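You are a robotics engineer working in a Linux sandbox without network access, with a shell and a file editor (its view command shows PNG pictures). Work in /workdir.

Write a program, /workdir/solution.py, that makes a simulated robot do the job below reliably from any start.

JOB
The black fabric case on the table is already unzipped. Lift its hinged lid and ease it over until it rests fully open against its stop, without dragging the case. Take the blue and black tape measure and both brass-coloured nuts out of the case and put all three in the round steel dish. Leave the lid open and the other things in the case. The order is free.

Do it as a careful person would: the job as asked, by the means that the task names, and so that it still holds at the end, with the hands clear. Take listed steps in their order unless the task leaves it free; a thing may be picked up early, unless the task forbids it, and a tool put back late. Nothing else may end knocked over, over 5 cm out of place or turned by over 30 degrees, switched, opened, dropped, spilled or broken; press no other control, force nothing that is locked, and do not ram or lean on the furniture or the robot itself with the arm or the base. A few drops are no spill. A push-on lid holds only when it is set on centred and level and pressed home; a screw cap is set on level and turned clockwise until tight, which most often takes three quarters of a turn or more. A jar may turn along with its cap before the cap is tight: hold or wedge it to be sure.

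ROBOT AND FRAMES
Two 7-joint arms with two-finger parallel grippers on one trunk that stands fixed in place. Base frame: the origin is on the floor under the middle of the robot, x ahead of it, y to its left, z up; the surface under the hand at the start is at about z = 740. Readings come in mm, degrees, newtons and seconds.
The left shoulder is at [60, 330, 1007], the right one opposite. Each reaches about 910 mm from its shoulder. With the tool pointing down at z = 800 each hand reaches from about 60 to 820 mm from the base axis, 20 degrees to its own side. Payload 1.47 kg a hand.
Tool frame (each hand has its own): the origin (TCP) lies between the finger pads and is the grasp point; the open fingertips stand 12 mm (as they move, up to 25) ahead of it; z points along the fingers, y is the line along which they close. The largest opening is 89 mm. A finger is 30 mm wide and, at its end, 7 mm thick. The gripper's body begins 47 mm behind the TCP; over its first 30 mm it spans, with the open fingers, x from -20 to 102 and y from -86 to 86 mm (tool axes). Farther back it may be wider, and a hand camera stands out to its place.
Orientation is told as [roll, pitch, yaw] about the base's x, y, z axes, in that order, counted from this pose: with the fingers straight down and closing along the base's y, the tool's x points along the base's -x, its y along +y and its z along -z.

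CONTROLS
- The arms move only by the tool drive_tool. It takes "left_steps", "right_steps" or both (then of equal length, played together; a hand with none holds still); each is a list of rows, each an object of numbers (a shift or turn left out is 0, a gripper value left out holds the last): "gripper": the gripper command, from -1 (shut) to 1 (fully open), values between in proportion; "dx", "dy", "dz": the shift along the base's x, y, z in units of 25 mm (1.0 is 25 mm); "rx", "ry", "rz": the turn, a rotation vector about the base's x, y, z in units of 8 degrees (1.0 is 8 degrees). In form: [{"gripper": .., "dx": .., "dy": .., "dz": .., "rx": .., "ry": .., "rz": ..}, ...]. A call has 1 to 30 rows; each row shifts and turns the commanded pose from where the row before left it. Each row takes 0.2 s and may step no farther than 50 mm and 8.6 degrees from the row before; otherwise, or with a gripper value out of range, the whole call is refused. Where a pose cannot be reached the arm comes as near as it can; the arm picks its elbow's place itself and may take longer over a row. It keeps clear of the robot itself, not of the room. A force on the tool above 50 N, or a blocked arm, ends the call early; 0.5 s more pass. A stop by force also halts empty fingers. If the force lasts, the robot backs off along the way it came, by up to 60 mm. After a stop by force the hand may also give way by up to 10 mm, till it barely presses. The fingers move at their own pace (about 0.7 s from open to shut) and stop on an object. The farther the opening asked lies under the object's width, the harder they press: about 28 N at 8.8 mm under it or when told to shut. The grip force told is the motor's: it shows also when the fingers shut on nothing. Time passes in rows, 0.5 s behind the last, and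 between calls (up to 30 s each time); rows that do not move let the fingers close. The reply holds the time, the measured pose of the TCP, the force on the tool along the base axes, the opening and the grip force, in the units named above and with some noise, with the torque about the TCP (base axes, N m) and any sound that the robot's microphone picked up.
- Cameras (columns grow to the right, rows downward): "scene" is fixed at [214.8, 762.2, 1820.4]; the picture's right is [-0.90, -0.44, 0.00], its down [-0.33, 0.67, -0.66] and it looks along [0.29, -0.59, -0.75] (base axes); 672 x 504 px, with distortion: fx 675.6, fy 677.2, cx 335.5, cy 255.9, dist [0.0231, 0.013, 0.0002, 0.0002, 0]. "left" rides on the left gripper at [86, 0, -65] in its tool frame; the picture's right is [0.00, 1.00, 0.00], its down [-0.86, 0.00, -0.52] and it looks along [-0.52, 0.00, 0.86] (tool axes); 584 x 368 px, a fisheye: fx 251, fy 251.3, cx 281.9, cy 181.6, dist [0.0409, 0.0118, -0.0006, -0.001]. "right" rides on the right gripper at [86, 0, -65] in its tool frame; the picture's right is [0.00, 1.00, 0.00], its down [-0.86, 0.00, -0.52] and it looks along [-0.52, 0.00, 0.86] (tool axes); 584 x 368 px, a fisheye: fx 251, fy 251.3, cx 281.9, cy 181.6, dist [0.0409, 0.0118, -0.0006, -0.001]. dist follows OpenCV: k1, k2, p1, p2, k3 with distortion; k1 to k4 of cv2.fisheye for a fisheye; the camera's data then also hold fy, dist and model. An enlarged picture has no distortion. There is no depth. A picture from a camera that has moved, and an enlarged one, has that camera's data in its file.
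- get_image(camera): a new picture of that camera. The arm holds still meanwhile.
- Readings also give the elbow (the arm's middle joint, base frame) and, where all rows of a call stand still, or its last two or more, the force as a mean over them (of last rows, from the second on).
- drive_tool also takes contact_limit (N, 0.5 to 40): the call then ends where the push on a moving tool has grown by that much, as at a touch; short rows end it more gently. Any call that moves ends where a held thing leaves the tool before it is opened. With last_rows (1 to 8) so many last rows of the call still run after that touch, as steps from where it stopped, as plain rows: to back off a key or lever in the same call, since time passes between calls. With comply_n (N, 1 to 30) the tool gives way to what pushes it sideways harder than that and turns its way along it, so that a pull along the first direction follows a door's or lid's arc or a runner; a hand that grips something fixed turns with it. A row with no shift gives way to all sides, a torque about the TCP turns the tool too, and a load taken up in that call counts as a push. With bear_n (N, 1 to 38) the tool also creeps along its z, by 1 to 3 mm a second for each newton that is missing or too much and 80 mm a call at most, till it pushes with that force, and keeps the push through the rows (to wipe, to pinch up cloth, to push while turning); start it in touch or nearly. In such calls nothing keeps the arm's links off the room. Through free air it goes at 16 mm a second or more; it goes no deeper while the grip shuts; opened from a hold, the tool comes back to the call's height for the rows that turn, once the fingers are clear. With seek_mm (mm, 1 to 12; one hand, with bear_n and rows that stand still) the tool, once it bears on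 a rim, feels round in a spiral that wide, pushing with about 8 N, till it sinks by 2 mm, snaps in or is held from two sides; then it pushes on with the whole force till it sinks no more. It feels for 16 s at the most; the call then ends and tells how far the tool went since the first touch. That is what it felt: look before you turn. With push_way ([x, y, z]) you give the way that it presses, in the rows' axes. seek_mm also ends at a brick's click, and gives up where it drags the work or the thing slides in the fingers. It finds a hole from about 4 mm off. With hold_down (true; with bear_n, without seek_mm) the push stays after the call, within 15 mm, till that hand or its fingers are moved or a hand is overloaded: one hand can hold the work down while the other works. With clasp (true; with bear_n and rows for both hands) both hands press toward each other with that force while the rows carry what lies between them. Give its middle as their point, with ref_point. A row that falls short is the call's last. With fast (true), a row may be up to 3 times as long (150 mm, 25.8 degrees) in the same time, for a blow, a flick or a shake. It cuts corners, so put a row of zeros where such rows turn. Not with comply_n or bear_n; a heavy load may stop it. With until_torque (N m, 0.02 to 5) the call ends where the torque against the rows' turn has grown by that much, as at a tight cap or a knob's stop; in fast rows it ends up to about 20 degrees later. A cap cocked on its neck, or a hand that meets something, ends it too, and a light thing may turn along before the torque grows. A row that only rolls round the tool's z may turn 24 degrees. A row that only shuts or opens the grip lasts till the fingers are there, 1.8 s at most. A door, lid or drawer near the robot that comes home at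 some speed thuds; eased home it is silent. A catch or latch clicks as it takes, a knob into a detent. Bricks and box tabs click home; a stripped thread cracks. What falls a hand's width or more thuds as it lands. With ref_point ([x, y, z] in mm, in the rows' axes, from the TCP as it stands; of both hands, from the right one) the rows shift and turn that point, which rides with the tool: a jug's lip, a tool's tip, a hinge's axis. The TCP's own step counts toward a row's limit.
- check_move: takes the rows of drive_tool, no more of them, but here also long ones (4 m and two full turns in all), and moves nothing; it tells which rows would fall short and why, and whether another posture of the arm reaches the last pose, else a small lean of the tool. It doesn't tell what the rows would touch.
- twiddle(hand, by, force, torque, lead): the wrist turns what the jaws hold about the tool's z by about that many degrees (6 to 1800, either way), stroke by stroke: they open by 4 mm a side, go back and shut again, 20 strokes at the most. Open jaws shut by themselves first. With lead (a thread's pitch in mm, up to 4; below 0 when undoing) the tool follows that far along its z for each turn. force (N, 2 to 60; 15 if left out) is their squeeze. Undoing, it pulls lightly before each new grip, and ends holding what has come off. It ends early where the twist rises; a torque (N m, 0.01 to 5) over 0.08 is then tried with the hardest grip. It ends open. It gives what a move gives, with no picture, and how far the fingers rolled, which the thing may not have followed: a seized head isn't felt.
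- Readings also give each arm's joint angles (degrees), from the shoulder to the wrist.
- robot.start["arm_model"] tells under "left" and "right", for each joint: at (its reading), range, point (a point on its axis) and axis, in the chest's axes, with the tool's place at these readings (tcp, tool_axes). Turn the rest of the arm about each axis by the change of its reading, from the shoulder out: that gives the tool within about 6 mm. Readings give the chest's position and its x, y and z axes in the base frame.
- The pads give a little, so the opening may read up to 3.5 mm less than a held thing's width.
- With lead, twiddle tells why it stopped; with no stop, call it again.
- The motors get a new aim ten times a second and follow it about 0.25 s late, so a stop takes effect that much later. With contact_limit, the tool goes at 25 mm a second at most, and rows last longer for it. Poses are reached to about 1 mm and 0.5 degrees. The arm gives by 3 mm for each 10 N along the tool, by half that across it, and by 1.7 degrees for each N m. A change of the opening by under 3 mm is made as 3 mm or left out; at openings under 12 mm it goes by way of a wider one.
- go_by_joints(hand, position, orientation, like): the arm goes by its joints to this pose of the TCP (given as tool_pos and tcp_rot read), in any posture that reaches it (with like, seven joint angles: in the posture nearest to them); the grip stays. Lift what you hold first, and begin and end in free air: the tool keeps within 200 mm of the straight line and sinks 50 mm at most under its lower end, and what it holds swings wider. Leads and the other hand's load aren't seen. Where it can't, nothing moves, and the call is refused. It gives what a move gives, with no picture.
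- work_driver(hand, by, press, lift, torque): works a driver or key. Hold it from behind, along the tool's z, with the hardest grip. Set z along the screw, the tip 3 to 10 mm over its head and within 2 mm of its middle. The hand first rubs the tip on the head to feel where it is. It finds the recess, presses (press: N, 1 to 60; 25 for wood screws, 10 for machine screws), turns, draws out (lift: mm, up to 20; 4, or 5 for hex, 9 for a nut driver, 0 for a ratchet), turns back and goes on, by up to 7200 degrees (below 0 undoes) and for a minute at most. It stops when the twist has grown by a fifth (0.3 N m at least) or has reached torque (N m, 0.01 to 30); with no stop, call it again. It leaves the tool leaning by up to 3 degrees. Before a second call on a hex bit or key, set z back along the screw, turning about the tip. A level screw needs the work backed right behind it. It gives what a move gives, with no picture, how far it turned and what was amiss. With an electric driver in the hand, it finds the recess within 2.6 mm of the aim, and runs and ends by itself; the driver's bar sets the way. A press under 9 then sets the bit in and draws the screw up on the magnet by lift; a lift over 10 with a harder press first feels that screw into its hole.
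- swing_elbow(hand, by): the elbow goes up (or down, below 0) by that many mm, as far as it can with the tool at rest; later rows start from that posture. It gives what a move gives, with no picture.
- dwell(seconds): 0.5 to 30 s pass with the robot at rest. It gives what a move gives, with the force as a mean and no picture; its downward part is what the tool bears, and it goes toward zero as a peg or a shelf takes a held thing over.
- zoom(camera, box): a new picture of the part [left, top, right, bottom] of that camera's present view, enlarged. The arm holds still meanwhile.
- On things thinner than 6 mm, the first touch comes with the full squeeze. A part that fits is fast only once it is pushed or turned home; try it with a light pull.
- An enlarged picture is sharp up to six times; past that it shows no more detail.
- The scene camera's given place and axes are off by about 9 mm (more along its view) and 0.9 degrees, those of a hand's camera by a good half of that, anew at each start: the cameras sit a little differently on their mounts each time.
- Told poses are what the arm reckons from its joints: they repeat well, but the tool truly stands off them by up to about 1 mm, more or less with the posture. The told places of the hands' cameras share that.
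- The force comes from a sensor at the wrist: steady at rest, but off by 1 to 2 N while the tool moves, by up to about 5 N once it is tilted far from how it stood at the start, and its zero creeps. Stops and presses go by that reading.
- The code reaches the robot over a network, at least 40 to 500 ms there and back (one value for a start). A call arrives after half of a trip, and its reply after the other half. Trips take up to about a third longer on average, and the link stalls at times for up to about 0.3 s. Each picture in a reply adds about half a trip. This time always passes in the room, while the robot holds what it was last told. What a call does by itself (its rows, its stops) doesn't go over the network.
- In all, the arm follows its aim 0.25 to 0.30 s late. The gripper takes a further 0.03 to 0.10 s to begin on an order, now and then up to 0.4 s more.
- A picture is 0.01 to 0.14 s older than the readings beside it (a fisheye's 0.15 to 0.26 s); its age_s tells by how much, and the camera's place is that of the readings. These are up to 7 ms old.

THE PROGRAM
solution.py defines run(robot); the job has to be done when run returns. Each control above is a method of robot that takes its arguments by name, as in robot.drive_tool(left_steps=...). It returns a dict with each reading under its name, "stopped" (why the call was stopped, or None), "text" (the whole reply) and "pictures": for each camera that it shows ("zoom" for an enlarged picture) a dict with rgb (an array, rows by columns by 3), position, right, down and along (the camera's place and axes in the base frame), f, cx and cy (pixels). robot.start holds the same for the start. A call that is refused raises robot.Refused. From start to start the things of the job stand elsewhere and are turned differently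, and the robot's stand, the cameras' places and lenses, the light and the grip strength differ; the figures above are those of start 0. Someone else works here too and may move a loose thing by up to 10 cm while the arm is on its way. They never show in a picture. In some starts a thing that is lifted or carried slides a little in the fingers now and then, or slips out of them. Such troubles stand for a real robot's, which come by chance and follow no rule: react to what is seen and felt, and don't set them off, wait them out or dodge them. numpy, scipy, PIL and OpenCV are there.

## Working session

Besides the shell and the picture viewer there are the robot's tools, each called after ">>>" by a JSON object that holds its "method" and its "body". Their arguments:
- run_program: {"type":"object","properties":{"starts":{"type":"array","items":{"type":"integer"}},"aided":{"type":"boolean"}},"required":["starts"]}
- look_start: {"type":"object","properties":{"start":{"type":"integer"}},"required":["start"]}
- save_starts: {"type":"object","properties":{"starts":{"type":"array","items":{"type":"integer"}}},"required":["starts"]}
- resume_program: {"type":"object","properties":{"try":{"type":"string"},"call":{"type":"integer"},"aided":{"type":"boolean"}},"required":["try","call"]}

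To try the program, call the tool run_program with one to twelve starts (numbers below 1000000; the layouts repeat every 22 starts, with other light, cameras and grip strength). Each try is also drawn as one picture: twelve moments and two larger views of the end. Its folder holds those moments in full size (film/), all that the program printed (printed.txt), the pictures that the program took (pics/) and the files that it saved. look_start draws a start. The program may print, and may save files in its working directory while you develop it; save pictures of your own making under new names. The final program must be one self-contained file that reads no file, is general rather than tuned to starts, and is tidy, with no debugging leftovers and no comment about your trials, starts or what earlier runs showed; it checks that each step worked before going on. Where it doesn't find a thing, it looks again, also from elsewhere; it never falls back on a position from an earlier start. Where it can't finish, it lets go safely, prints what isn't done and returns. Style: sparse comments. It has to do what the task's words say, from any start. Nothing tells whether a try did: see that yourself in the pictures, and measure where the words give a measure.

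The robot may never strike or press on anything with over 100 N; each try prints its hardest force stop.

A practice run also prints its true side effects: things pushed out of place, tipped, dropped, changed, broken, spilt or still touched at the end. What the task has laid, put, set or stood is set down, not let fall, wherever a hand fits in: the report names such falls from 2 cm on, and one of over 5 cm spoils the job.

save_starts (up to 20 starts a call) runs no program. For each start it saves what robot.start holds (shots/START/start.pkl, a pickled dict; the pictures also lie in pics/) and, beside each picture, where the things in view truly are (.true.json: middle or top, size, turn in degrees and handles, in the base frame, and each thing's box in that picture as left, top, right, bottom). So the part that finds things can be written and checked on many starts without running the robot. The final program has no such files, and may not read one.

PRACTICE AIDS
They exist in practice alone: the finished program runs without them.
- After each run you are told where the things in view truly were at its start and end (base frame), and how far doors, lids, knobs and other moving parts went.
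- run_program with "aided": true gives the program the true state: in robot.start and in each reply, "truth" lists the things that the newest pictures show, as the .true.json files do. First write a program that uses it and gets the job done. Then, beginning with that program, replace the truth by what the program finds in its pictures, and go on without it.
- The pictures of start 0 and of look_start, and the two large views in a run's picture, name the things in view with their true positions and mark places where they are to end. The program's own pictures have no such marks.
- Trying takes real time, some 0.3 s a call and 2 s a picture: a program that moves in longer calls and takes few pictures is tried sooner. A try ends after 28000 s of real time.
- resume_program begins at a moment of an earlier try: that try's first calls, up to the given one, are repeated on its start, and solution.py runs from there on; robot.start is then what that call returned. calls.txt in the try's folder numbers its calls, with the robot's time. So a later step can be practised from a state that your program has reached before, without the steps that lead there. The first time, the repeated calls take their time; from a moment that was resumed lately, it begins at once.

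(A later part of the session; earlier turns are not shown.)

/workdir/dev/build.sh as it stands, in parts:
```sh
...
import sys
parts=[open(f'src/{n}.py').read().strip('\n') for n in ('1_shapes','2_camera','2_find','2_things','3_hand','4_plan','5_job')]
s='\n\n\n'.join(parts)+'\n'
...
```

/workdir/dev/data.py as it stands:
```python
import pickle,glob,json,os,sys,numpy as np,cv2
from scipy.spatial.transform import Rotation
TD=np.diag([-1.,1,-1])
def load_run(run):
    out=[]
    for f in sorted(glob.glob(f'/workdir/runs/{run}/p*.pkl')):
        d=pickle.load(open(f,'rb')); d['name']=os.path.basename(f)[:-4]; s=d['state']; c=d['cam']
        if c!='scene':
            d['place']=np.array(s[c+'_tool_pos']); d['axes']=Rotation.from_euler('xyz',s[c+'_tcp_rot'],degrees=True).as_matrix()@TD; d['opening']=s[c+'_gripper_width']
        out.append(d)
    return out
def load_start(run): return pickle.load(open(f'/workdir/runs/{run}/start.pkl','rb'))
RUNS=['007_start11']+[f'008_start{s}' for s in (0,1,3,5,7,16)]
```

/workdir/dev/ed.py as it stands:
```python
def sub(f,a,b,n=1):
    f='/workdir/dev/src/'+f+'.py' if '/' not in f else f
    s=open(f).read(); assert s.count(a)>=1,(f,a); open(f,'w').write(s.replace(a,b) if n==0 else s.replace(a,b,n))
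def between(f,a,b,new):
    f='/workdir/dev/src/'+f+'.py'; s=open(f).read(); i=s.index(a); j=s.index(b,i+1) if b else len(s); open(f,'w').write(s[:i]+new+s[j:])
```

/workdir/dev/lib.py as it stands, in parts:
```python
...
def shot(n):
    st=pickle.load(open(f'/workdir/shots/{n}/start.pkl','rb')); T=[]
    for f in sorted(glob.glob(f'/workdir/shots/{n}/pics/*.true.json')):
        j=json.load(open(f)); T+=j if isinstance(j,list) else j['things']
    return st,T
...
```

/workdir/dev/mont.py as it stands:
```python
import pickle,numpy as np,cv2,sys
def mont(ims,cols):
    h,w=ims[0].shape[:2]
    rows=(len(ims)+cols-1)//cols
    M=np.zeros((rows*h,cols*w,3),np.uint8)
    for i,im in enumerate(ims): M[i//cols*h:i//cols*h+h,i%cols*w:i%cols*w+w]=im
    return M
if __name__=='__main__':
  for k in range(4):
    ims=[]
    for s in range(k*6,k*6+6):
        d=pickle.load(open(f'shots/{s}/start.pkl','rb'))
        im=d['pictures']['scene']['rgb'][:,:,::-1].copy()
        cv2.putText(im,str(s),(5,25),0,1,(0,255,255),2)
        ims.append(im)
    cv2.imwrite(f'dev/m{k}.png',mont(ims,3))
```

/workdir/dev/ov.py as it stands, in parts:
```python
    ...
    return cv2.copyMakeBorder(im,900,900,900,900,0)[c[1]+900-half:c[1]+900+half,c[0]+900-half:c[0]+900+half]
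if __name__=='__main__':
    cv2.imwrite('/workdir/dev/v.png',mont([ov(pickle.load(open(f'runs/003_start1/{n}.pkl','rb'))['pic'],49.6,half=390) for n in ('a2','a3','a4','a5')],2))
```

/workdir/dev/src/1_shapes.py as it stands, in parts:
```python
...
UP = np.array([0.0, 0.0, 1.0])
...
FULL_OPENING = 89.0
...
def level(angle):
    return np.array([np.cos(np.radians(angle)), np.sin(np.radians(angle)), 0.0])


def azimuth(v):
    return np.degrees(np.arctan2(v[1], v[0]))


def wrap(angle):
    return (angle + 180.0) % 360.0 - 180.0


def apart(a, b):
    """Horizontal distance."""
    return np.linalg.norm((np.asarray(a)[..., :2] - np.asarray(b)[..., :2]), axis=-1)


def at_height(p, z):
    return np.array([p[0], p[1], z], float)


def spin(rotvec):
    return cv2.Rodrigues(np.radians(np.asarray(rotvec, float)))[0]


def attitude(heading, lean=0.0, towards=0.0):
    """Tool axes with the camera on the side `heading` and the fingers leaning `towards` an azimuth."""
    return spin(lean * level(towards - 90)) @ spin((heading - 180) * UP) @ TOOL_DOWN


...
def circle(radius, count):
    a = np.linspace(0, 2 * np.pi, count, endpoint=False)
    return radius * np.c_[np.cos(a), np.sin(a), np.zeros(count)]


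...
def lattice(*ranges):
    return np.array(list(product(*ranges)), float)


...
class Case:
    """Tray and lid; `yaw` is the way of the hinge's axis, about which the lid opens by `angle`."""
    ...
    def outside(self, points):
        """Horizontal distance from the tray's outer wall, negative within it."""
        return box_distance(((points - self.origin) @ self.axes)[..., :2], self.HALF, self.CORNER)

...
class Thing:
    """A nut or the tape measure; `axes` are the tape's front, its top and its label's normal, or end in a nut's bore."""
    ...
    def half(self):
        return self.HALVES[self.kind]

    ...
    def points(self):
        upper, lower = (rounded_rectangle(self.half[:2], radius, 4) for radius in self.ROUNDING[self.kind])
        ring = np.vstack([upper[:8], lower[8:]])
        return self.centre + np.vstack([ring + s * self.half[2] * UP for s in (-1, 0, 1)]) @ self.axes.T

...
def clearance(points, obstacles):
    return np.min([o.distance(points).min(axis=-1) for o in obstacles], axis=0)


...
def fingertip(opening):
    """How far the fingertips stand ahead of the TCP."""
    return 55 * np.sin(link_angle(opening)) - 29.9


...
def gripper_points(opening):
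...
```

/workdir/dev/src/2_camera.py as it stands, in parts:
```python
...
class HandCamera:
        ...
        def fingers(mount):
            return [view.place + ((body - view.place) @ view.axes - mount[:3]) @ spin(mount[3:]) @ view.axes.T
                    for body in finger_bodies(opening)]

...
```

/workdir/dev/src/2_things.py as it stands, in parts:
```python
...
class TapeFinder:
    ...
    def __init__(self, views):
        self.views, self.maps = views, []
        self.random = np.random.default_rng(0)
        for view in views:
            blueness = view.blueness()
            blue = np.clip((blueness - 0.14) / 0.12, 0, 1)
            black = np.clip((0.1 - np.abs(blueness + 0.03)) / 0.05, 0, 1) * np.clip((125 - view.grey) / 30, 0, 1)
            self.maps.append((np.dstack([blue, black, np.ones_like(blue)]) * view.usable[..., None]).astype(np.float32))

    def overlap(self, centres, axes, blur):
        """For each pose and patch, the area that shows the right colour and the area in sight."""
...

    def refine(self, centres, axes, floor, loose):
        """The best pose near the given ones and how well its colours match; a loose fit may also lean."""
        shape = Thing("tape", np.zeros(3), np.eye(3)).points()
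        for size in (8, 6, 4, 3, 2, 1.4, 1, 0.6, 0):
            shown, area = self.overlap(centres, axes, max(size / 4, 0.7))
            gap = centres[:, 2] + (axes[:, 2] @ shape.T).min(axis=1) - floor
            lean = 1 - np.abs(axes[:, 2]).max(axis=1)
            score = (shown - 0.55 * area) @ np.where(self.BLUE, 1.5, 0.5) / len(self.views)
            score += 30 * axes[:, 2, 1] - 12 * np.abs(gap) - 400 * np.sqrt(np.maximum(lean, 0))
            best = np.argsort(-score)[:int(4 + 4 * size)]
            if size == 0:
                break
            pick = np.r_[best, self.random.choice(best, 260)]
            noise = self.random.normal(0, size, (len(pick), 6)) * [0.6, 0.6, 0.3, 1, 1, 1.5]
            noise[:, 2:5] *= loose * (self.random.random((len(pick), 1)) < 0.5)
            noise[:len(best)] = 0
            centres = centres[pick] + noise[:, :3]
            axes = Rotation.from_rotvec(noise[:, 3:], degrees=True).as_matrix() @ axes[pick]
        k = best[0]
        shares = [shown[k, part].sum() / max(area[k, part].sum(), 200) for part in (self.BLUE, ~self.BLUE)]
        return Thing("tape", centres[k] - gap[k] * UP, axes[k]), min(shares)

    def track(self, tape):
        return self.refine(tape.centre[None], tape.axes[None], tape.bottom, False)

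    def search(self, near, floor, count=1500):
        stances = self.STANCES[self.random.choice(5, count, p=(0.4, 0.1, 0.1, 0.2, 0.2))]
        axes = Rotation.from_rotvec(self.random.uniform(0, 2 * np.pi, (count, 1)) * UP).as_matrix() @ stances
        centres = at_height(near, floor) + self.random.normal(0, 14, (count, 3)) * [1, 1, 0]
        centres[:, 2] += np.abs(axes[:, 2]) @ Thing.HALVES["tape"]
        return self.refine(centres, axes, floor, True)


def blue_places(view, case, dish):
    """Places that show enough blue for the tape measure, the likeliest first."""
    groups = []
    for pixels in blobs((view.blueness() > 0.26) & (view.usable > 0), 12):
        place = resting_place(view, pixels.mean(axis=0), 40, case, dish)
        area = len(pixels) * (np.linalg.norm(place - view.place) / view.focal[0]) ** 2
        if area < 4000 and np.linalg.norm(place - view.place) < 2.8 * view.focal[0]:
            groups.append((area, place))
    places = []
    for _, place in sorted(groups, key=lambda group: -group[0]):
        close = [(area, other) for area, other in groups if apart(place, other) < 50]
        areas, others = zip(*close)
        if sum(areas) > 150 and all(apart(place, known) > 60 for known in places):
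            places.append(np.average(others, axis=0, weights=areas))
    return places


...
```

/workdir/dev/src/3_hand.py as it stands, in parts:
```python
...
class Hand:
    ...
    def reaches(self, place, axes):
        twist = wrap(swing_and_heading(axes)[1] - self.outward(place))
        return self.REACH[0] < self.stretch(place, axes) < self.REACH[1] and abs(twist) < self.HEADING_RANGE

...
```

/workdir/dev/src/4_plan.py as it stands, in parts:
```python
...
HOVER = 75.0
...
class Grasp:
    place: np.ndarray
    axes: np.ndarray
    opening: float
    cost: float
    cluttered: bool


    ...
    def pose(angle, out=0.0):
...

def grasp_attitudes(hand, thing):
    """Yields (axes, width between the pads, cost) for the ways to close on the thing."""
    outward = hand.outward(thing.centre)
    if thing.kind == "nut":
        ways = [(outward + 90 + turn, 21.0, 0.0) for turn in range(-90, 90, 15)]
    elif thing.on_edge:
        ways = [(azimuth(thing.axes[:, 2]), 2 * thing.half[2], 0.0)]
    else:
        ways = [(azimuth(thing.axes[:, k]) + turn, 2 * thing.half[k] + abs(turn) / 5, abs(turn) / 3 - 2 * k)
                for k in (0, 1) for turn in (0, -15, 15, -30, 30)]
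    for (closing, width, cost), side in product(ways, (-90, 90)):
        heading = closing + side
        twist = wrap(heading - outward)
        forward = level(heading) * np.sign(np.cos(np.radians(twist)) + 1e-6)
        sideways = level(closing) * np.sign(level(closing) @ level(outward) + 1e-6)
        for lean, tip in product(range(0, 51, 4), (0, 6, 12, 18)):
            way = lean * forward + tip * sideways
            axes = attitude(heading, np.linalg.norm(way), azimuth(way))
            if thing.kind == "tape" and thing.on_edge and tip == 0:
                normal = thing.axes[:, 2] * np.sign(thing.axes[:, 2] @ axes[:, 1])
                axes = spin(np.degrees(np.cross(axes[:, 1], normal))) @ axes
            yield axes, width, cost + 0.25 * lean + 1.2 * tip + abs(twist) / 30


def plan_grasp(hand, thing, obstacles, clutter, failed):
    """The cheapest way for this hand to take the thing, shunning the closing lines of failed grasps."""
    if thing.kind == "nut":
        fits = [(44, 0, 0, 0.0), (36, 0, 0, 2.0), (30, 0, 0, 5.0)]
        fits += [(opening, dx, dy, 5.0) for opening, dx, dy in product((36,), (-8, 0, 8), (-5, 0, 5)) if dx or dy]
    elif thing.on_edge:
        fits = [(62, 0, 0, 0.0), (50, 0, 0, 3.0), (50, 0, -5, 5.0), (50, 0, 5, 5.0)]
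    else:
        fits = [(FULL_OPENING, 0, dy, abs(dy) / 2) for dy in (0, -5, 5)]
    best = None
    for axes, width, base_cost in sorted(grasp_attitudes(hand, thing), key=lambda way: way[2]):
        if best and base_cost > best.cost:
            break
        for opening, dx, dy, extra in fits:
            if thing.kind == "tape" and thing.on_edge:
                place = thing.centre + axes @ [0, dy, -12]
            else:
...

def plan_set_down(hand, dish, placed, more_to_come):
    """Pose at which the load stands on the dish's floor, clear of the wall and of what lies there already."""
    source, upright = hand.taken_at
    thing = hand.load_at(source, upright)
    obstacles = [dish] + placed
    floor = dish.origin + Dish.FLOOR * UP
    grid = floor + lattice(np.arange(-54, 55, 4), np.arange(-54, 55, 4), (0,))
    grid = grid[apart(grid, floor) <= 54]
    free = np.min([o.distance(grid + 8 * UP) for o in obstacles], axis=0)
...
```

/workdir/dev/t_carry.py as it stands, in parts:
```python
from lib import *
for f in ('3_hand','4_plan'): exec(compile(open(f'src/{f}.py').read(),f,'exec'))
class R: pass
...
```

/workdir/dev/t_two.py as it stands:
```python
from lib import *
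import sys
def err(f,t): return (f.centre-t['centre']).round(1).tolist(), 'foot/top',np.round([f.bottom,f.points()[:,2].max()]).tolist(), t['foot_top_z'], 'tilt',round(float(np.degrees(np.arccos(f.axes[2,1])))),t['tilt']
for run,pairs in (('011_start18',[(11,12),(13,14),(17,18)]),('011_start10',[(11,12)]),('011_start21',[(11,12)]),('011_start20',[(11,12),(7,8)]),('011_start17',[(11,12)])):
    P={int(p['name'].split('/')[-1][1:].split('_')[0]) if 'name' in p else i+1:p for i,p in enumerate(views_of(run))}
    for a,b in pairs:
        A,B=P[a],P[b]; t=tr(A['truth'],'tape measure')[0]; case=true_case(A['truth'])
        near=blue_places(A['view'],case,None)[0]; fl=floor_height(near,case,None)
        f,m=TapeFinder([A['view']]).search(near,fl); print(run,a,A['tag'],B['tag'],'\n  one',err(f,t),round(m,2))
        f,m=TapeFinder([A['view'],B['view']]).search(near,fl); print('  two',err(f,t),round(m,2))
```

View /workdir/dev/v.png

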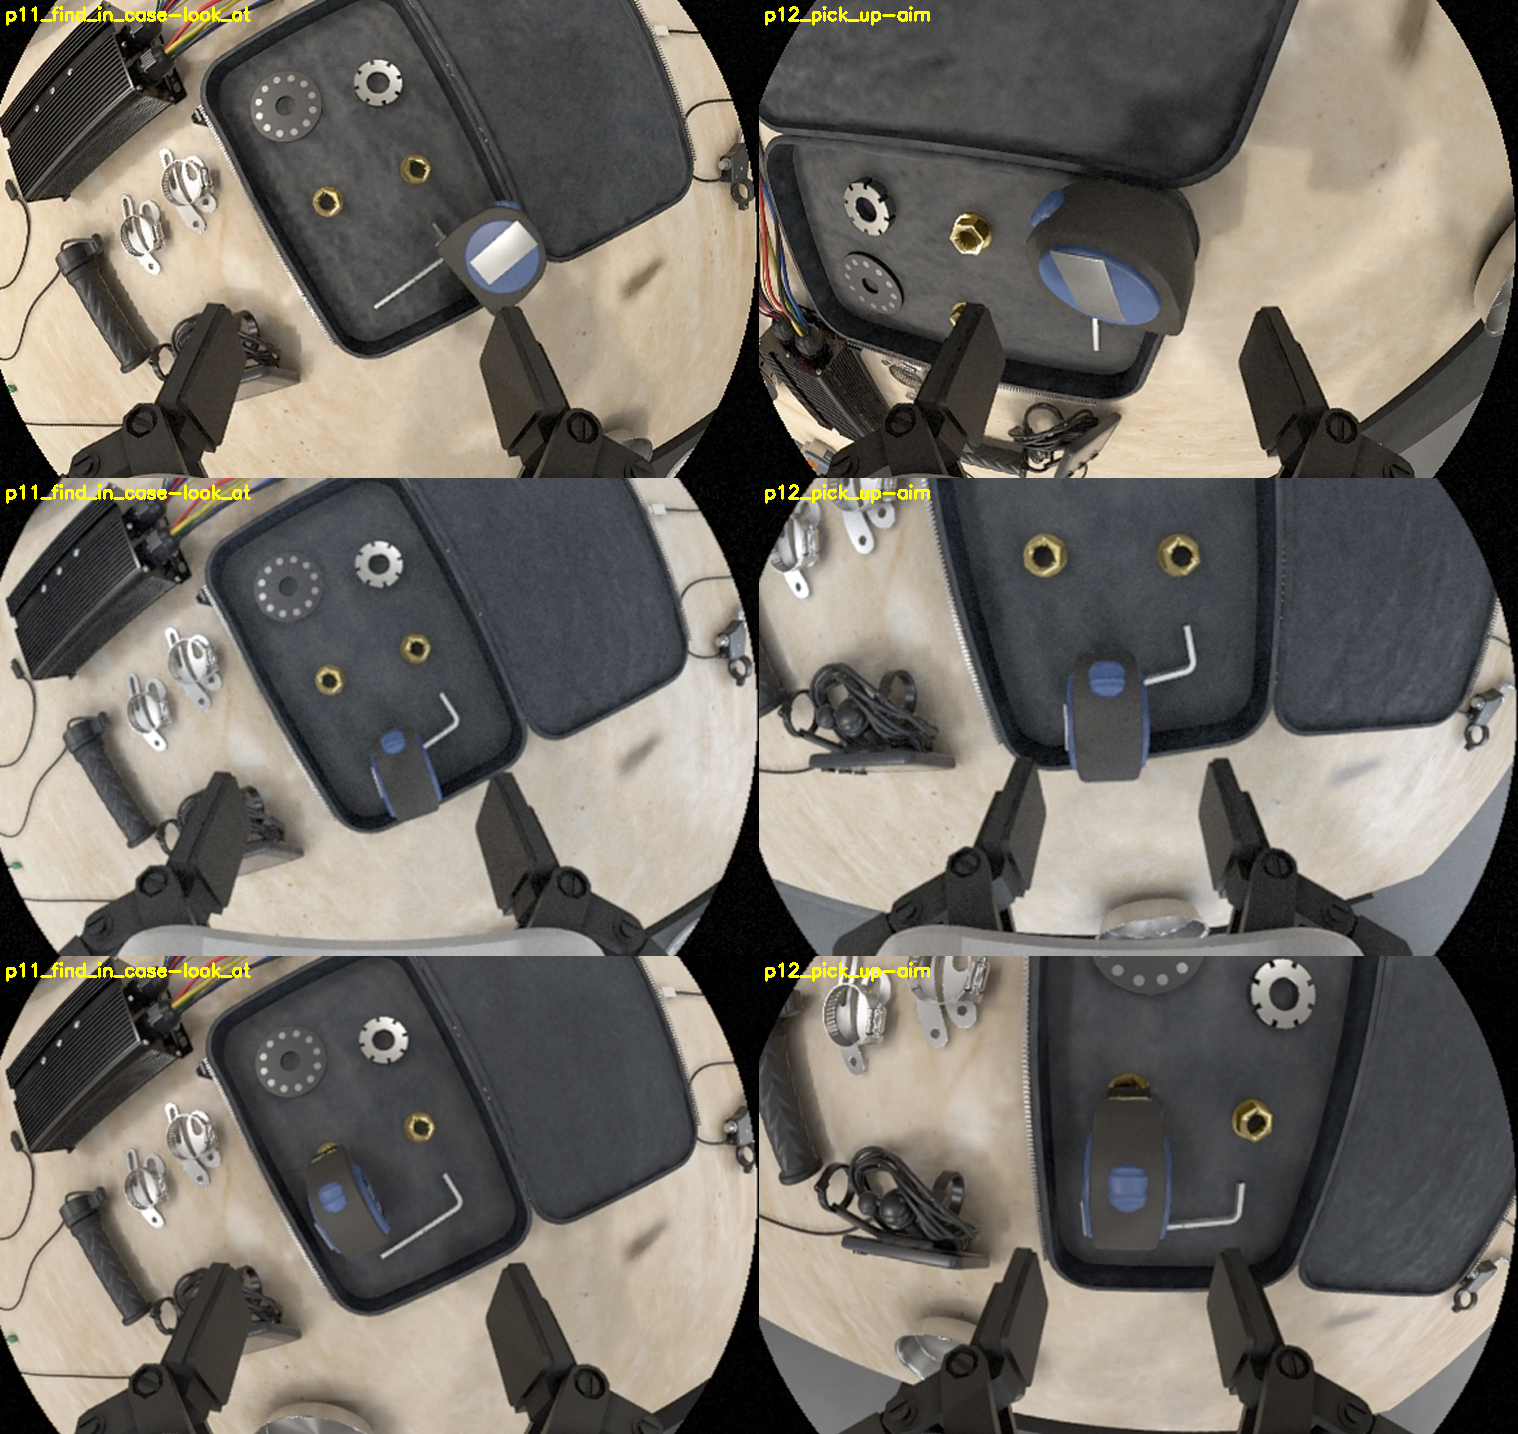

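```bash
cd /workdir/dev; grep -h "^\[pick_up\] .*F.* w[12][0-9]\.[0-9] " ../runs/0{09,10,11}*/log.txt | sed 's/.* w\([0-9.]*\) .*/\1/' | sort -n | uniq -c | tr '\n' ';'; echo; grep -h "TRUTH axle" ../runs/0{08,09,10,11}*/log.txt | awk '$8>30' | head -30; python3 - <<'E'
from lib import *
st,T=shot(0)
P=load_run('011_start21')
print([t for t in P[11]['truth'] if t['name'] in('axle nut','spoke key','magnet disc','kit hex key')])
E
```

```text
      1 10.9;      1 11.2;      1 15.2;      1 16.4;     11 19.1;     13 19.2;      1 19.4;      6 21.1;      3 21.2;      2 21.5;      5 21.6;      1 22.1;      1 24.5;
    TRUTH axle nut [515.0, 25.0, 745.0] 45.0 180 [740.0, 751.0]
    TRUTH axle nut [507.0, 122.0, 750.0] -44.0 90 [735.0, 764.0]
    TRUTH axle nut [313.0, 54.0, 800.0] 88.0 180 [794.0, 805.0]
    TRUTH axle nut [313.0, 57.0, 759.0] 87.0 180 [754.0, 765.0]
    TRUTH axle nut [288.0, 88.0, 804.0] -96.0 91 [790.0, 818.0]
    TRUTH axle nut [284.0, 87.0, 764.0] -96.0 90 [749.0, 778.0]
    TRUTH axle nut [501.0, 144.0, 745.0] -180.0 180 [740.0, 751.0]
    TRUTH axle nut [500.0, 196.0, 750.0] 128.0 90 [740.0, 759.0]
    TRUTH axle nut [443.0, 33.0, 799.0] -120.0 180 [793.0, 804.0]
    TRUTH axle nut [443.0, 34.0, 759.0] -120.0 180 [754.0, 765.0]
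    TRUTH axle nut [411.0, 60.0, 803.0] 94.0 90 [794.0, 813.0]
    TRUTH axle nut [408.0, 60.0, 764.0] 94.0 90 [754.0, 773.0]
    TRUTH axle nut [459.0, -3.0, 764.0] 87.0 114 [750.0, 778.0]
    TRUTH axle nut [417.0, 4.0, 768.0] 113.0 117 [755.0, 781.0]
    TRUTH axle nut [550.0, 32.0, 766.0] 93.0 113 [753.0, 780.0]
    TRUTH axle nut [444.0, 10.0, 762.0] 62.0 98 [748.0, 776.0]
    TRUTH axle nut [457.0, 15.0, 759.0] 86.0 111 [745.0, 774.0]
    TRUTH axle nut [458.0, 11.0, 761.0] 62.0 98 [747.0, 775.0]
    TRUTH axle nut [462.0, 14.0, 759.0] 85.0 111 [745.0, 773.0]
    TRUTH axle nut [464.0, 15.0, 761.0] 62.0 98 [747.0, 775.0]
    TRUTH axle nut [598.0, 50.0, 755.0] -76.0 116 [742.0, 767.0]
    TRUTH axle nut [550.0, 141.0, 745.0] 147.0 180 [740.0, 751.0]
    TRUTH axle nut [311.0, 41.0, 807.0] -51.0 98 [794.0, 820.0]
    TRUTH axle nut [246.0, 122.0, 909.0] -48.0 88 [895.0, 922.0]
    TRUTH axle nut [249.0, 221.0, 777.0] -22.0 167 [770.0, 785.0]
    TRUTH axle nut [249.0, 226.0, 786.0] -23.0 166 [778.0, 794.0]
    TRUTH axle nut [342.0, 218.0, 798.0] 99.0 175 [792.0, 805.0]
    TRUTH axle nut [250.0, 226.0, 777.0] -23.0 168 [769.0, 784.0]
    TRUTH axle nut [323.0, 230.0, 893.0] 97.0 159 [883.0, 904.0]
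    TRUTH axle nut [473.0, 22.0, 955.0] 82.0 159 [945.0, 965.0]
[{'name': 'axle nut', 'centre': [755.0, 175.0, 749.0], 'size': [22.0, 19.0, 11.0], 'yaw': -91.0, 'tilt': 0, 'foot_top_z': [743.0, 754.0]}, {'name': 'axle nut', 'centre': [761.0, 100.0, 748.0], 'size': [22.0, 19.0, 11.0], 'yaw': -70.0, 'tilt': 0, 'foot_top_z': [743.0, 754.0]}, {'name': 'kit hex key', 'centre': [690.0, 121.0, 745.0], 'size': [85.0, 33.0, 5.0], 'yaw': -70.0, 'tilt': 0, 'foot_top_z': [743.0, 748.0], 'handles': [[674.0, 124.0, 745.0]]}, {'name': 'magnet disc', 'centre': [840.0, 187.0, 745.0], 'size': [60.0, 57.0, 5.0], 'yaw': -87.0, 'tilt': 0, 'foot_top_z': [743.0, 748.0]}, {'name': 'spoke key', 'centre': [835.0, 111.0, 747.0], 'size': [38.0, 38.0, 9.0], 'yaw': -90.0, 'tilt': 0, 'foot_top_z': [743.0, 752.0]}]grep: ../runs/008*/log.txt: No such file or directory
```

```bash
cd /workdir/dev; cp -r src src_v1; python3 - <<'E'
from ed import *
between('2_things','    def refine(self','def blue_places','''    def refine(self, centres, axes, floor, loose):
        """The best pose near the given ones and how well its colours match; a loose fit may also lean.

        One picture tells no height, so the tape measure is then taken to rest on the floor.
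        """
        shape = Thing("tape", np.zeros(3), np.eye(3)).points()
        for size in (8, 6, 4, 3, 2, 1.4, 1, 0.6, 0):
            shown, area = self.overlap(centres, axes, max(size / 4, 0.7))
            gap = np.minimum(centres[:, 2] + (axes[:, 2] @ shape.T).min(axis=1) - floor, 0 if self.stereo else np.inf)
            lean = np.sqrt(np.maximum(1 - np.abs(axes[:, 2]).max(axis=1), 0))
            score = (shown - 0.55 * area) @ np.where(self.BLUE, 1.5, 0.5) / len(self.views)
            score += 30 * axes[:, 2, 1] - 12 * np.abs(gap) - (100 if self.stereo else 400) * lean
            best = np.argsort(-score)[:int(4 + 4 * size)]
            if size == 0:
                break
            pick = np.r_[best, self.random.choice(best, 900 if self.stereo else 260)]
            noise = self.random.normal(0, size, (len(pick), 6)) * [0.6, 0.6, 0.3, 1, 1, 1.5]
            noise[:, 2:5] *= 2 if self.stereo else loose * (self.random.random((len(pick), 1)) < 0.5)
            noise[:len(best)] = 0
            centres = centres[pick] + noise[:, :3]
            axes = Rotation.from_rotvec(noise[:, 3:], degrees=True).as_matrix() @ axes[pick]
        k = best[0]
        shares = [shown[k, part].sum() / max(area[k, part].sum(), 200) for part in (self.BLUE, ~self.BLUE)]
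        return Thing("tape", centres[k] - gap[k] * UP, axes[k]), min(shares)

    def track(self, tape):
        return self.refine(tape.centre[None], tape.axes[None], tape.bottom, False)

    def search(self, near, floor):
        count = 6000 if self.stereo else 1500
        stances = self.STANCES[self.random.choice(5, count, p=(0.4, 0.1, 0.1, 0.2, 0.2))]
        axes = Rotation.from_rotvec(self.random.uniform(0, 2 * np.pi, (count, 1)) * UP).as_matrix() @ stances
        centres = at_height(near, floor) + self.random.normal(0, 14, (count, 3)) * [1, 1, 0]
        centres[:, 2] += np.abs(axes[:, 2]) @ Thing.HALVES["tape"]
        if self.stereo:
            centres[:, 2] += self.random.uniform(0, Case.RIM, count)
            axes = Rotation.from_rotvec(self.random.normal(0, 15, (count, 3)), degrees=True).as_matrix() @ axes
        return self.refine(centres, axes, floor, True)


''')
sub('2_things','self.views, self.maps = views, []','self.views, self.stereo, self.maps = views, len(views) > 1, []')
E
time python3 t_two.py
```

```text
011_start18 11 find_in_case-look_at pick_up-aim 
  one ([-7.1, -2.1, -21.4], 'foot/top', [743.0, 780.0], [747.0, 818.0], 'tilt', 89, 74) 0.89
  two ([0.4, -1.3, -0.5], 'foot/top', [748.0, 812.0], [747.0, 818.0], 'tilt', 74, 74) 0.94
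011_start18 13 find_in_case-look_at pick_up-aim 
  one ([-7.3, -1.8, -21.7], 'foot/top', [743.0, 779.0], [747.0, 818.0], 'tilt', 88, 74) 0.87
  two ([0.5, -1.5, -0.3], 'foot/top', [748.0, 812.0], [747.0, 818.0], 'tilt', 74, 74) 0.93
011_start18 17 find_in_case-look_at pick_up-aim 
  one ([-6.9, -2.7, -21.4], 'foot/top', [743.0, 780.0], [747.0, 818.0], 'tilt', 89, 74) 0.88
  two ([0.3, -2.8, -9.2], 'foot/top', [748.0, 797.0], [747.0, 818.0], 'tilt', 80, 74) 0.91
011_start10 11 find_in_case-look_at pick_up-aim 
  one ([7.9, 0.2, -5.7], 'foot/top', [743.0, 818.0], [741.0, 831.0], 'tilt', 90, 23) 0.82
  two ([6.1, 3.1, 4.8], 'foot/top', [750.0, 825.0], [741.0, 831.0], 'tilt', 16, 23) 0.88
011_start21 11 find_in_case-look_at pick_up-aim 
  one ([-4.8, -2.1, -3.9], 'foot/top', [743.0, 812.0], [742.0, 823.0], 'tilt', 3, 13) 0.91
  two ([-0.5, -4.0, 2.1], 'foot/top', [744.0, 819.0], [742.0, 823.0], 'tilt', 13, 13) 0.87
011_start20 11 find_in_case-look_at pick_up-aim 
  one ([0.3, 0.6, 0.5], 'foot/top', [743.0, 810.0], [743.0, 810.0], 'tilt', 0, 1) 0.87
  two ([2.7, 0.2, 5.3], 'foot/top', [747.0, 815.0], [743.0, 810.0], 'tilt', 1, 1) 0.91
011_start20 7 find_in_case-look_at pick_up-aim 
  one ([-0.4, 1.4, 0.5], 'foot/top', [743.0, 810.0], [743.0, 810.0], 'tilt', 0, 1) 0.87
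  two ([1.1, 1.3, 2.7], 'foot/top', [743.0, 813.0], [743.0, 810.0], 'tilt', 3, 1) 0.89
011_start17 11 find_in_case-look_at pick_up-aim 
  one ([3.1, -0.4, 1.0], 'foot/top', [743.0, 811.0], [743.0, 810.0], 'tilt', 1, 1) 0.79
  two ([3.8, -2.3, 2.8], 'foot/top', [743.0, 814.0], [743.0, 810.0], 'tilt', 5, 1) 0.93
real	0m20.617s
user	0m21.055s
sys	0m1.649s
```

```bash
cd /workdir/dev; python3 - <<'E'
from ed import *
sub('4_plan','''    cost: float
    cluttered: bool
''','''    cost: float
    clutter: float
''')
between('4_plan','def grasp_attitudes','def plan_set_down','''def grasp_attitudes(hand, thing):
    """The ways to close on the thing as (axes, width between the pads, cost), the cheapest first."""
    outward, normal = hand.outward(thing.centre), thing.axes[:, 2]
    if thing.kind == "nut":
        lines = [(outward + 90 + turn, 21.0, 0.0) for turn in range(-90, 90, 15)]
    elif thing.on_edge:
        lines = [(azimuth(normal), 2 * thing.half[2], 0.0)]
    else:
        lines = [(azimuth(thing.axes[:, k]) + turn, 2 * thing.half[k] + abs(turn) / 5, abs(turn) / 3 - 2 * k)
                 for k in (0, 1) for turn in (0, -15, 15, -30, 30)]
        lines = [(closing, width, cost + 30 * abs(normal @ level(closing))) for closing, width, cost in lines]
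    ways = []
    for (closing, width, cost), side in product(lines, (-90, 90)):
        heading = closing + side
        twist = wrap(heading - outward)
        forward = level(heading) * np.sign(np.cos(np.radians(twist)) + 1e-6)
        sideways = level(closing) * np.sign(level(closing) @ level(outward) + 1e-6)
        for lean, tip in product(range(0, 51, 4), (0, 6, 12, 18)):
            slant = lean * forward + tip * sideways
            axes = attitude(heading, np.linalg.norm(slant), azimuth(slant))
            if thing.kind == "tape" and thing.on_edge and tip == 0:
                axes = spin(np.degrees(np.cross(axes[:, 1], normal * np.sign(normal @ axes[:, 1])))) @ axes
            ways.append((axes, width, cost + 0.25 * lean + 1.2 * tip + abs(twist) / 30))
    return sorted(ways, key=lambda way: way[2])


def swept_by_fingertips(opening):
    return lattice(range(-16, 17, 4), np.linspace(-1, 1, 27) * (opening / 2 + 7), (fingertip(opening),))


def room_at(place, axes, opening, obstacles):
    """Least distance of the obstacles from the gripper and the gap between its fingers, on the way down to the pose."""
    points = place + gripper_points(opening) @ axes.T
    between = place + swept_by_fingertips(opening) @ axes.T
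    return clearance(np.vstack([between] + [points + h * UP for h in (0, 12, 30)]), obstacles)


def grasp_place(thing, axes, width, opening, offset):
    """The tool's place that holds the thing `offset` off its usual seat in the fingers."""
    if thing.kind == "tape" and thing.on_edge:
        return thing.centre - axes @ np.add(offset, (0, 0, 12))
    place = thing.centre - axes @ np.add(offset, (np.clip(-30 * axes[2, 0], -7, 7), 0, fingertip(width) - 4))
    lowest = (place + swept_by_fingertips(opening) @ axes.T)[:, 2].min()
    gap = lowest - (thing.centre[2] - thing.half[2])
    if thing.kind == "nut":
        return place + (2 - gap) * UP
    return place + (3 + fingertip(width) - fingertip(opening) - gap) * axes[:, 2] / axes[2, 2]


def plan_grasp(hand, thing, obstacles, clutter, failed):
    """The cheapest way for this hand to take the thing, shunning the closing lines of failed grasps."""
    if thing.kind == "nut":
        fits = [(44, (0, 0, 0), 0), (36, (0, 0, 0), 2), (30, (0, 0, 0), 5)]
        fits += [(36, (dx, dy, 0), 5) for dx, dy in product((-8, 0, 8), (-5, 0, 5)) if dx or dy]
    elif thing.on_edge:
        fits = [(62, (0, 0, 0), 0), (50, (0, 0, 0), 3), (62, (0, 0, 9), 4), (50, (0, -5, 0), 5), (50, (0, 5, 0), 5)]
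    else:
        fits = [(FULL_OPENING, (dx, dy, 0), abs(dx) / 3 + abs(dy) / 2) for dx, dy in product((0, -12, 12), (0, -5, 5))]
    best = None
    for axes, width, base_cost in grasp_attitudes(hand, thing):
        if best and base_cost > best.cost:
            break
        for opening, offset, extra in fits:
            place = grasp_place(thing, axes, width, opening, offset)
            if not all(hand.reaches(place + h * UP, axes) for h in (0, HOVER + 25)):
                break
            room = room_at(place, axes, opening, obstacles)
            swept = place + swept_by_fingertips(opening) @ axes.T
            taken = clutter(swept) if swept[:, 2].min() < thing.bottom + 12 else 0.0
            cost = base_cost + extra + 1.5 * max(0, 7 - room) + 4 * max(0, 2 - room) + 22 * np.sqrt(taken)
            cost += 8 * sum(abs(old.axes[:, 1] @ axes[:, 1]) > 0.93 for old in failed)
            if room > -0.5 and (best is None or cost < best.cost):
                best = Grasp(place, axes, opening, cost, taken)
    return best


def plan_drag(hand, nut, obstacles, clutter):
    """The shut fingertips' pose on top of the nut, and the shift that slides it to where there is room around it."""
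    def crowding(shift):
        lane = (np.linspace(nut.centre + 0.2 * shift, nut.centre + shift, 8)[:, None] + circle(7, 8)).reshape(-1, 3)
        around = nut.centre + shift + np.vstack([circle(radius, 24) for radius in (12, 20, 28)])
        cramped = 2 * max(0, -clearance(lane, obstacles)) + 0.03 * max(0, 40 - clearance(nut.centre[None] + shift, obstacles))
        return 3 * clutter(lane) + 2 * clutter(around) + cramped + apart(nut.centre + shift, hand.shoulder) / 800

    shift = min((length * level(way) for length, way in product((30, 45), range(0, 360, 15))), key=crowding)
    best = None
    for axes, _, base_cost in grasp_attitudes(hand, nut):
        if best and base_cost > best.cost:
            break
        for dx, dy in product((0, -7, 7), (0, -5, 5)):
            place = nut.centre - axes @ [dx + np.clip(-120 * axes[2, 0], -14, 14), dy, fingertip(0)]
            place += (nut.centre[2] + nut.half[2] - (place + swept_by_fingertips(0) @ axes.T)[:, 2].min()) * UP
            if not all(hand.reaches(p, axes) for p in (place, place + shift, place + (HOVER + 25) * UP)):
                break
            room = min(room_at(place + share * shift, axes, 0, obstacles) for share in (0, 0.5, 1))
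            cost = base_cost + 0.7 * np.hypot(dx, dy) + 2 * max(0, 4 - room)
            if room > 0 and (best is None or cost < best.cost):
                best = Grasp(place, axes, 0.0, cost, 0.0)
    return best and (best, shift)


''')
E
cat > t_sweep.py <<'E'
from lib import *
import sys,time
from multiprocessing import Pool
for f in ('3_hand','4_plan'): exec(compile(open(f'src/{f}.py').read(),f,'exec'))
class R: start=shot(0)[0]
hands=[Hand(R,s) for s in('left','right')]
def layout(case):
    def L(x,y): return case.origin+case.axes@spin(-12*UP)@np.array([x-768,y-138,0.])
    key,disc=L(835,111),L(840,187); a,b,c=L(668,160),L(694,88),L(720,96)
    def seg(p,a,b):
        t=np.clip(((p-a)[:,:2]@(b-a)[:2])/((b-a)[:2]@(b-a)[:2]),0,1); return apart(p,a+t[:,None]*(b-a))
    def dist(p): return np.min([apart(p,key)-19,apart(p,disc)-29,seg(p,a,b)-2.5,seg(p,b,c)-2.5],axis=0)
    return dist,lambda p:np.clip(.5-dist(p)/4,0,1).mean()
def one(a):
    cy,x,y=a; case=Case(768,cy,12,170); dist,clutter=layout(case)
    c=case.origin+case.axes@[x,y,8.5]
    if dist(c[None])[0]<9 or case.outside(c)>-16.4: return a,' '
    nut=Thing('nut',c,np.eye(3)); ob=[case]
    for drags in range(3):
        g=next(filter(None,(plan_grasp(h,nut,ob,clutter,[]) for h in hands)),None)
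        if g and g.clutter<.04: return a,'.12'[drags]
        d=next(filter(None,(plan_drag(h,nut,ob,clutter) for h in hands)),None)
        if not d: return a,'X' if not g else 'c'
        nut=replace(nut,centre=nut.centre+d[1])
    return a,'F'
if __name__=='__main__':
  for cy in (138,88):
    xs=np.linspace(-122,122,21); ys=np.linspace(71,-71,11)
    t=time.time()
    with Pool() as p: r=dict(p.map(one,[(cy,x,y) for y in ys for x in xs],1))
    print(cy,time.time()-t)
    for y in ys: print(' '.join(r[cy,x,y] for x in xs))
E
nproc; OMP_NUM_THREADS=1 timeout 550 python3 t_sweep.py
```

```text
2
138 186.40868735313416
  1 . . . . . . . . . . . . 1 1 1 2 2 1  
2 1 . . . . . . . . . . . 1 1           1
. 1     . . . . . . . . . .             .
. .     . . . . . . . . . 1             .
. .     . . . . . . . . . .             .
. .     1 . . . . . . . . . 1 1       . .
. . 1   1 1 . . . . . . . 1 1   1 . . . .
. . .         . . . . . .         . . . .
. . .       . . . . . . .           . . .
. . . . . . . . . . . . . 1       . . . 1
  1 . . . . . . . . . . . . 1 1 1 1 1 1  
88 186.8794207572937
  1 . . . . . . . . . . . . 1 2 1 2 2 1  
2 1 . . . . . . . . . . . 1 1           1
. 1     . . . . . . . . . .             .
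2 .     . . . . . . . . . 1             .
. 2     . . . . . . . . . 1             .
. .     . . . . . . . . . . 1 1       . .
. . 1   1 1 . . . . . . . 1 1   1 . . . .
. . .         . . . . . 1         . . . 1
. . .       . . . . . . .           . . X
. . . . . . . . . . . . . 1       . . X X
  1 . . . . . . . . . . . 1 1 1 1 1 1 X  
```

```bash
cd /workdir/dev; grep -n "^def \|^class " src/4_plan.py; grep -n "stereo" src/2_things.py | head -3; grep -n "cluttered\|failed_grasps" src/*.py rec.py; diff -q src src_v1
```

```text
8:class Grasp:
16:def lid_path(case, end, tilt):
39:def plan_lid(hands, case, dish):
55:def grasp_attitudes(hand, thing):
81:def swept_by_fingertips(opening):
85:def room_at(place, axes, opening, obstacles):
92:def grasp_place(thing, axes, width, opening, offset):
104:def plan_grasp(hand, thing, obstacles, clutter, failed):
131:def plan_drag(hand, nut, obstacles, clutter):
156:def plan_set_down(hand, dish, placed, more_to_come):
190:def plan_carry(hand, place, axes, obstacles):
203:def view_pose(hand, target, distance, slant=0.0, side=0.0):
66:        self.views, self.stereo, self.maps = views, len(views) > 1, []
93:            gap = np.minimum(centres[:, 2] + (axes[:, 2] @ shape.T).min(axis=1) - floor, 0 if self.stereo else np.inf)
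96:            score += 30 * axes[:, 2, 1] - 12 * np.abs(gap) - (100 if self.stereo else 400) * lean
src/5_job.py:15:        self.failed_grasps = []
src/5_job.py:241:            grasp = plan_grasp(hand, thing, [self.case, self.dish] + others, clutter, self.failed_grasps)
src/5_job.py:256:            self.failed_grasps.append(grasp)
src/5_job.py:275:            hand.shift((6.5 if grasp.cluttered and touch < 0.5 else 2.5) * UP, step=2)
rec.py:35:    if isinstance(v,Grasp): return f"Grasp({v.place.round(1).tolist()} swing{np.round(swing_and_heading(v.axes)[0]).tolist()} head{swing_and_heading(v.axes)[1]:.0f} o{v.opening} c{v.cost:.1f} {v.cluttered})"
Files src/2_things.py and src_v1/2_things.py differ
Files src/4_plan.py and src_v1/4_plan.py differ
```

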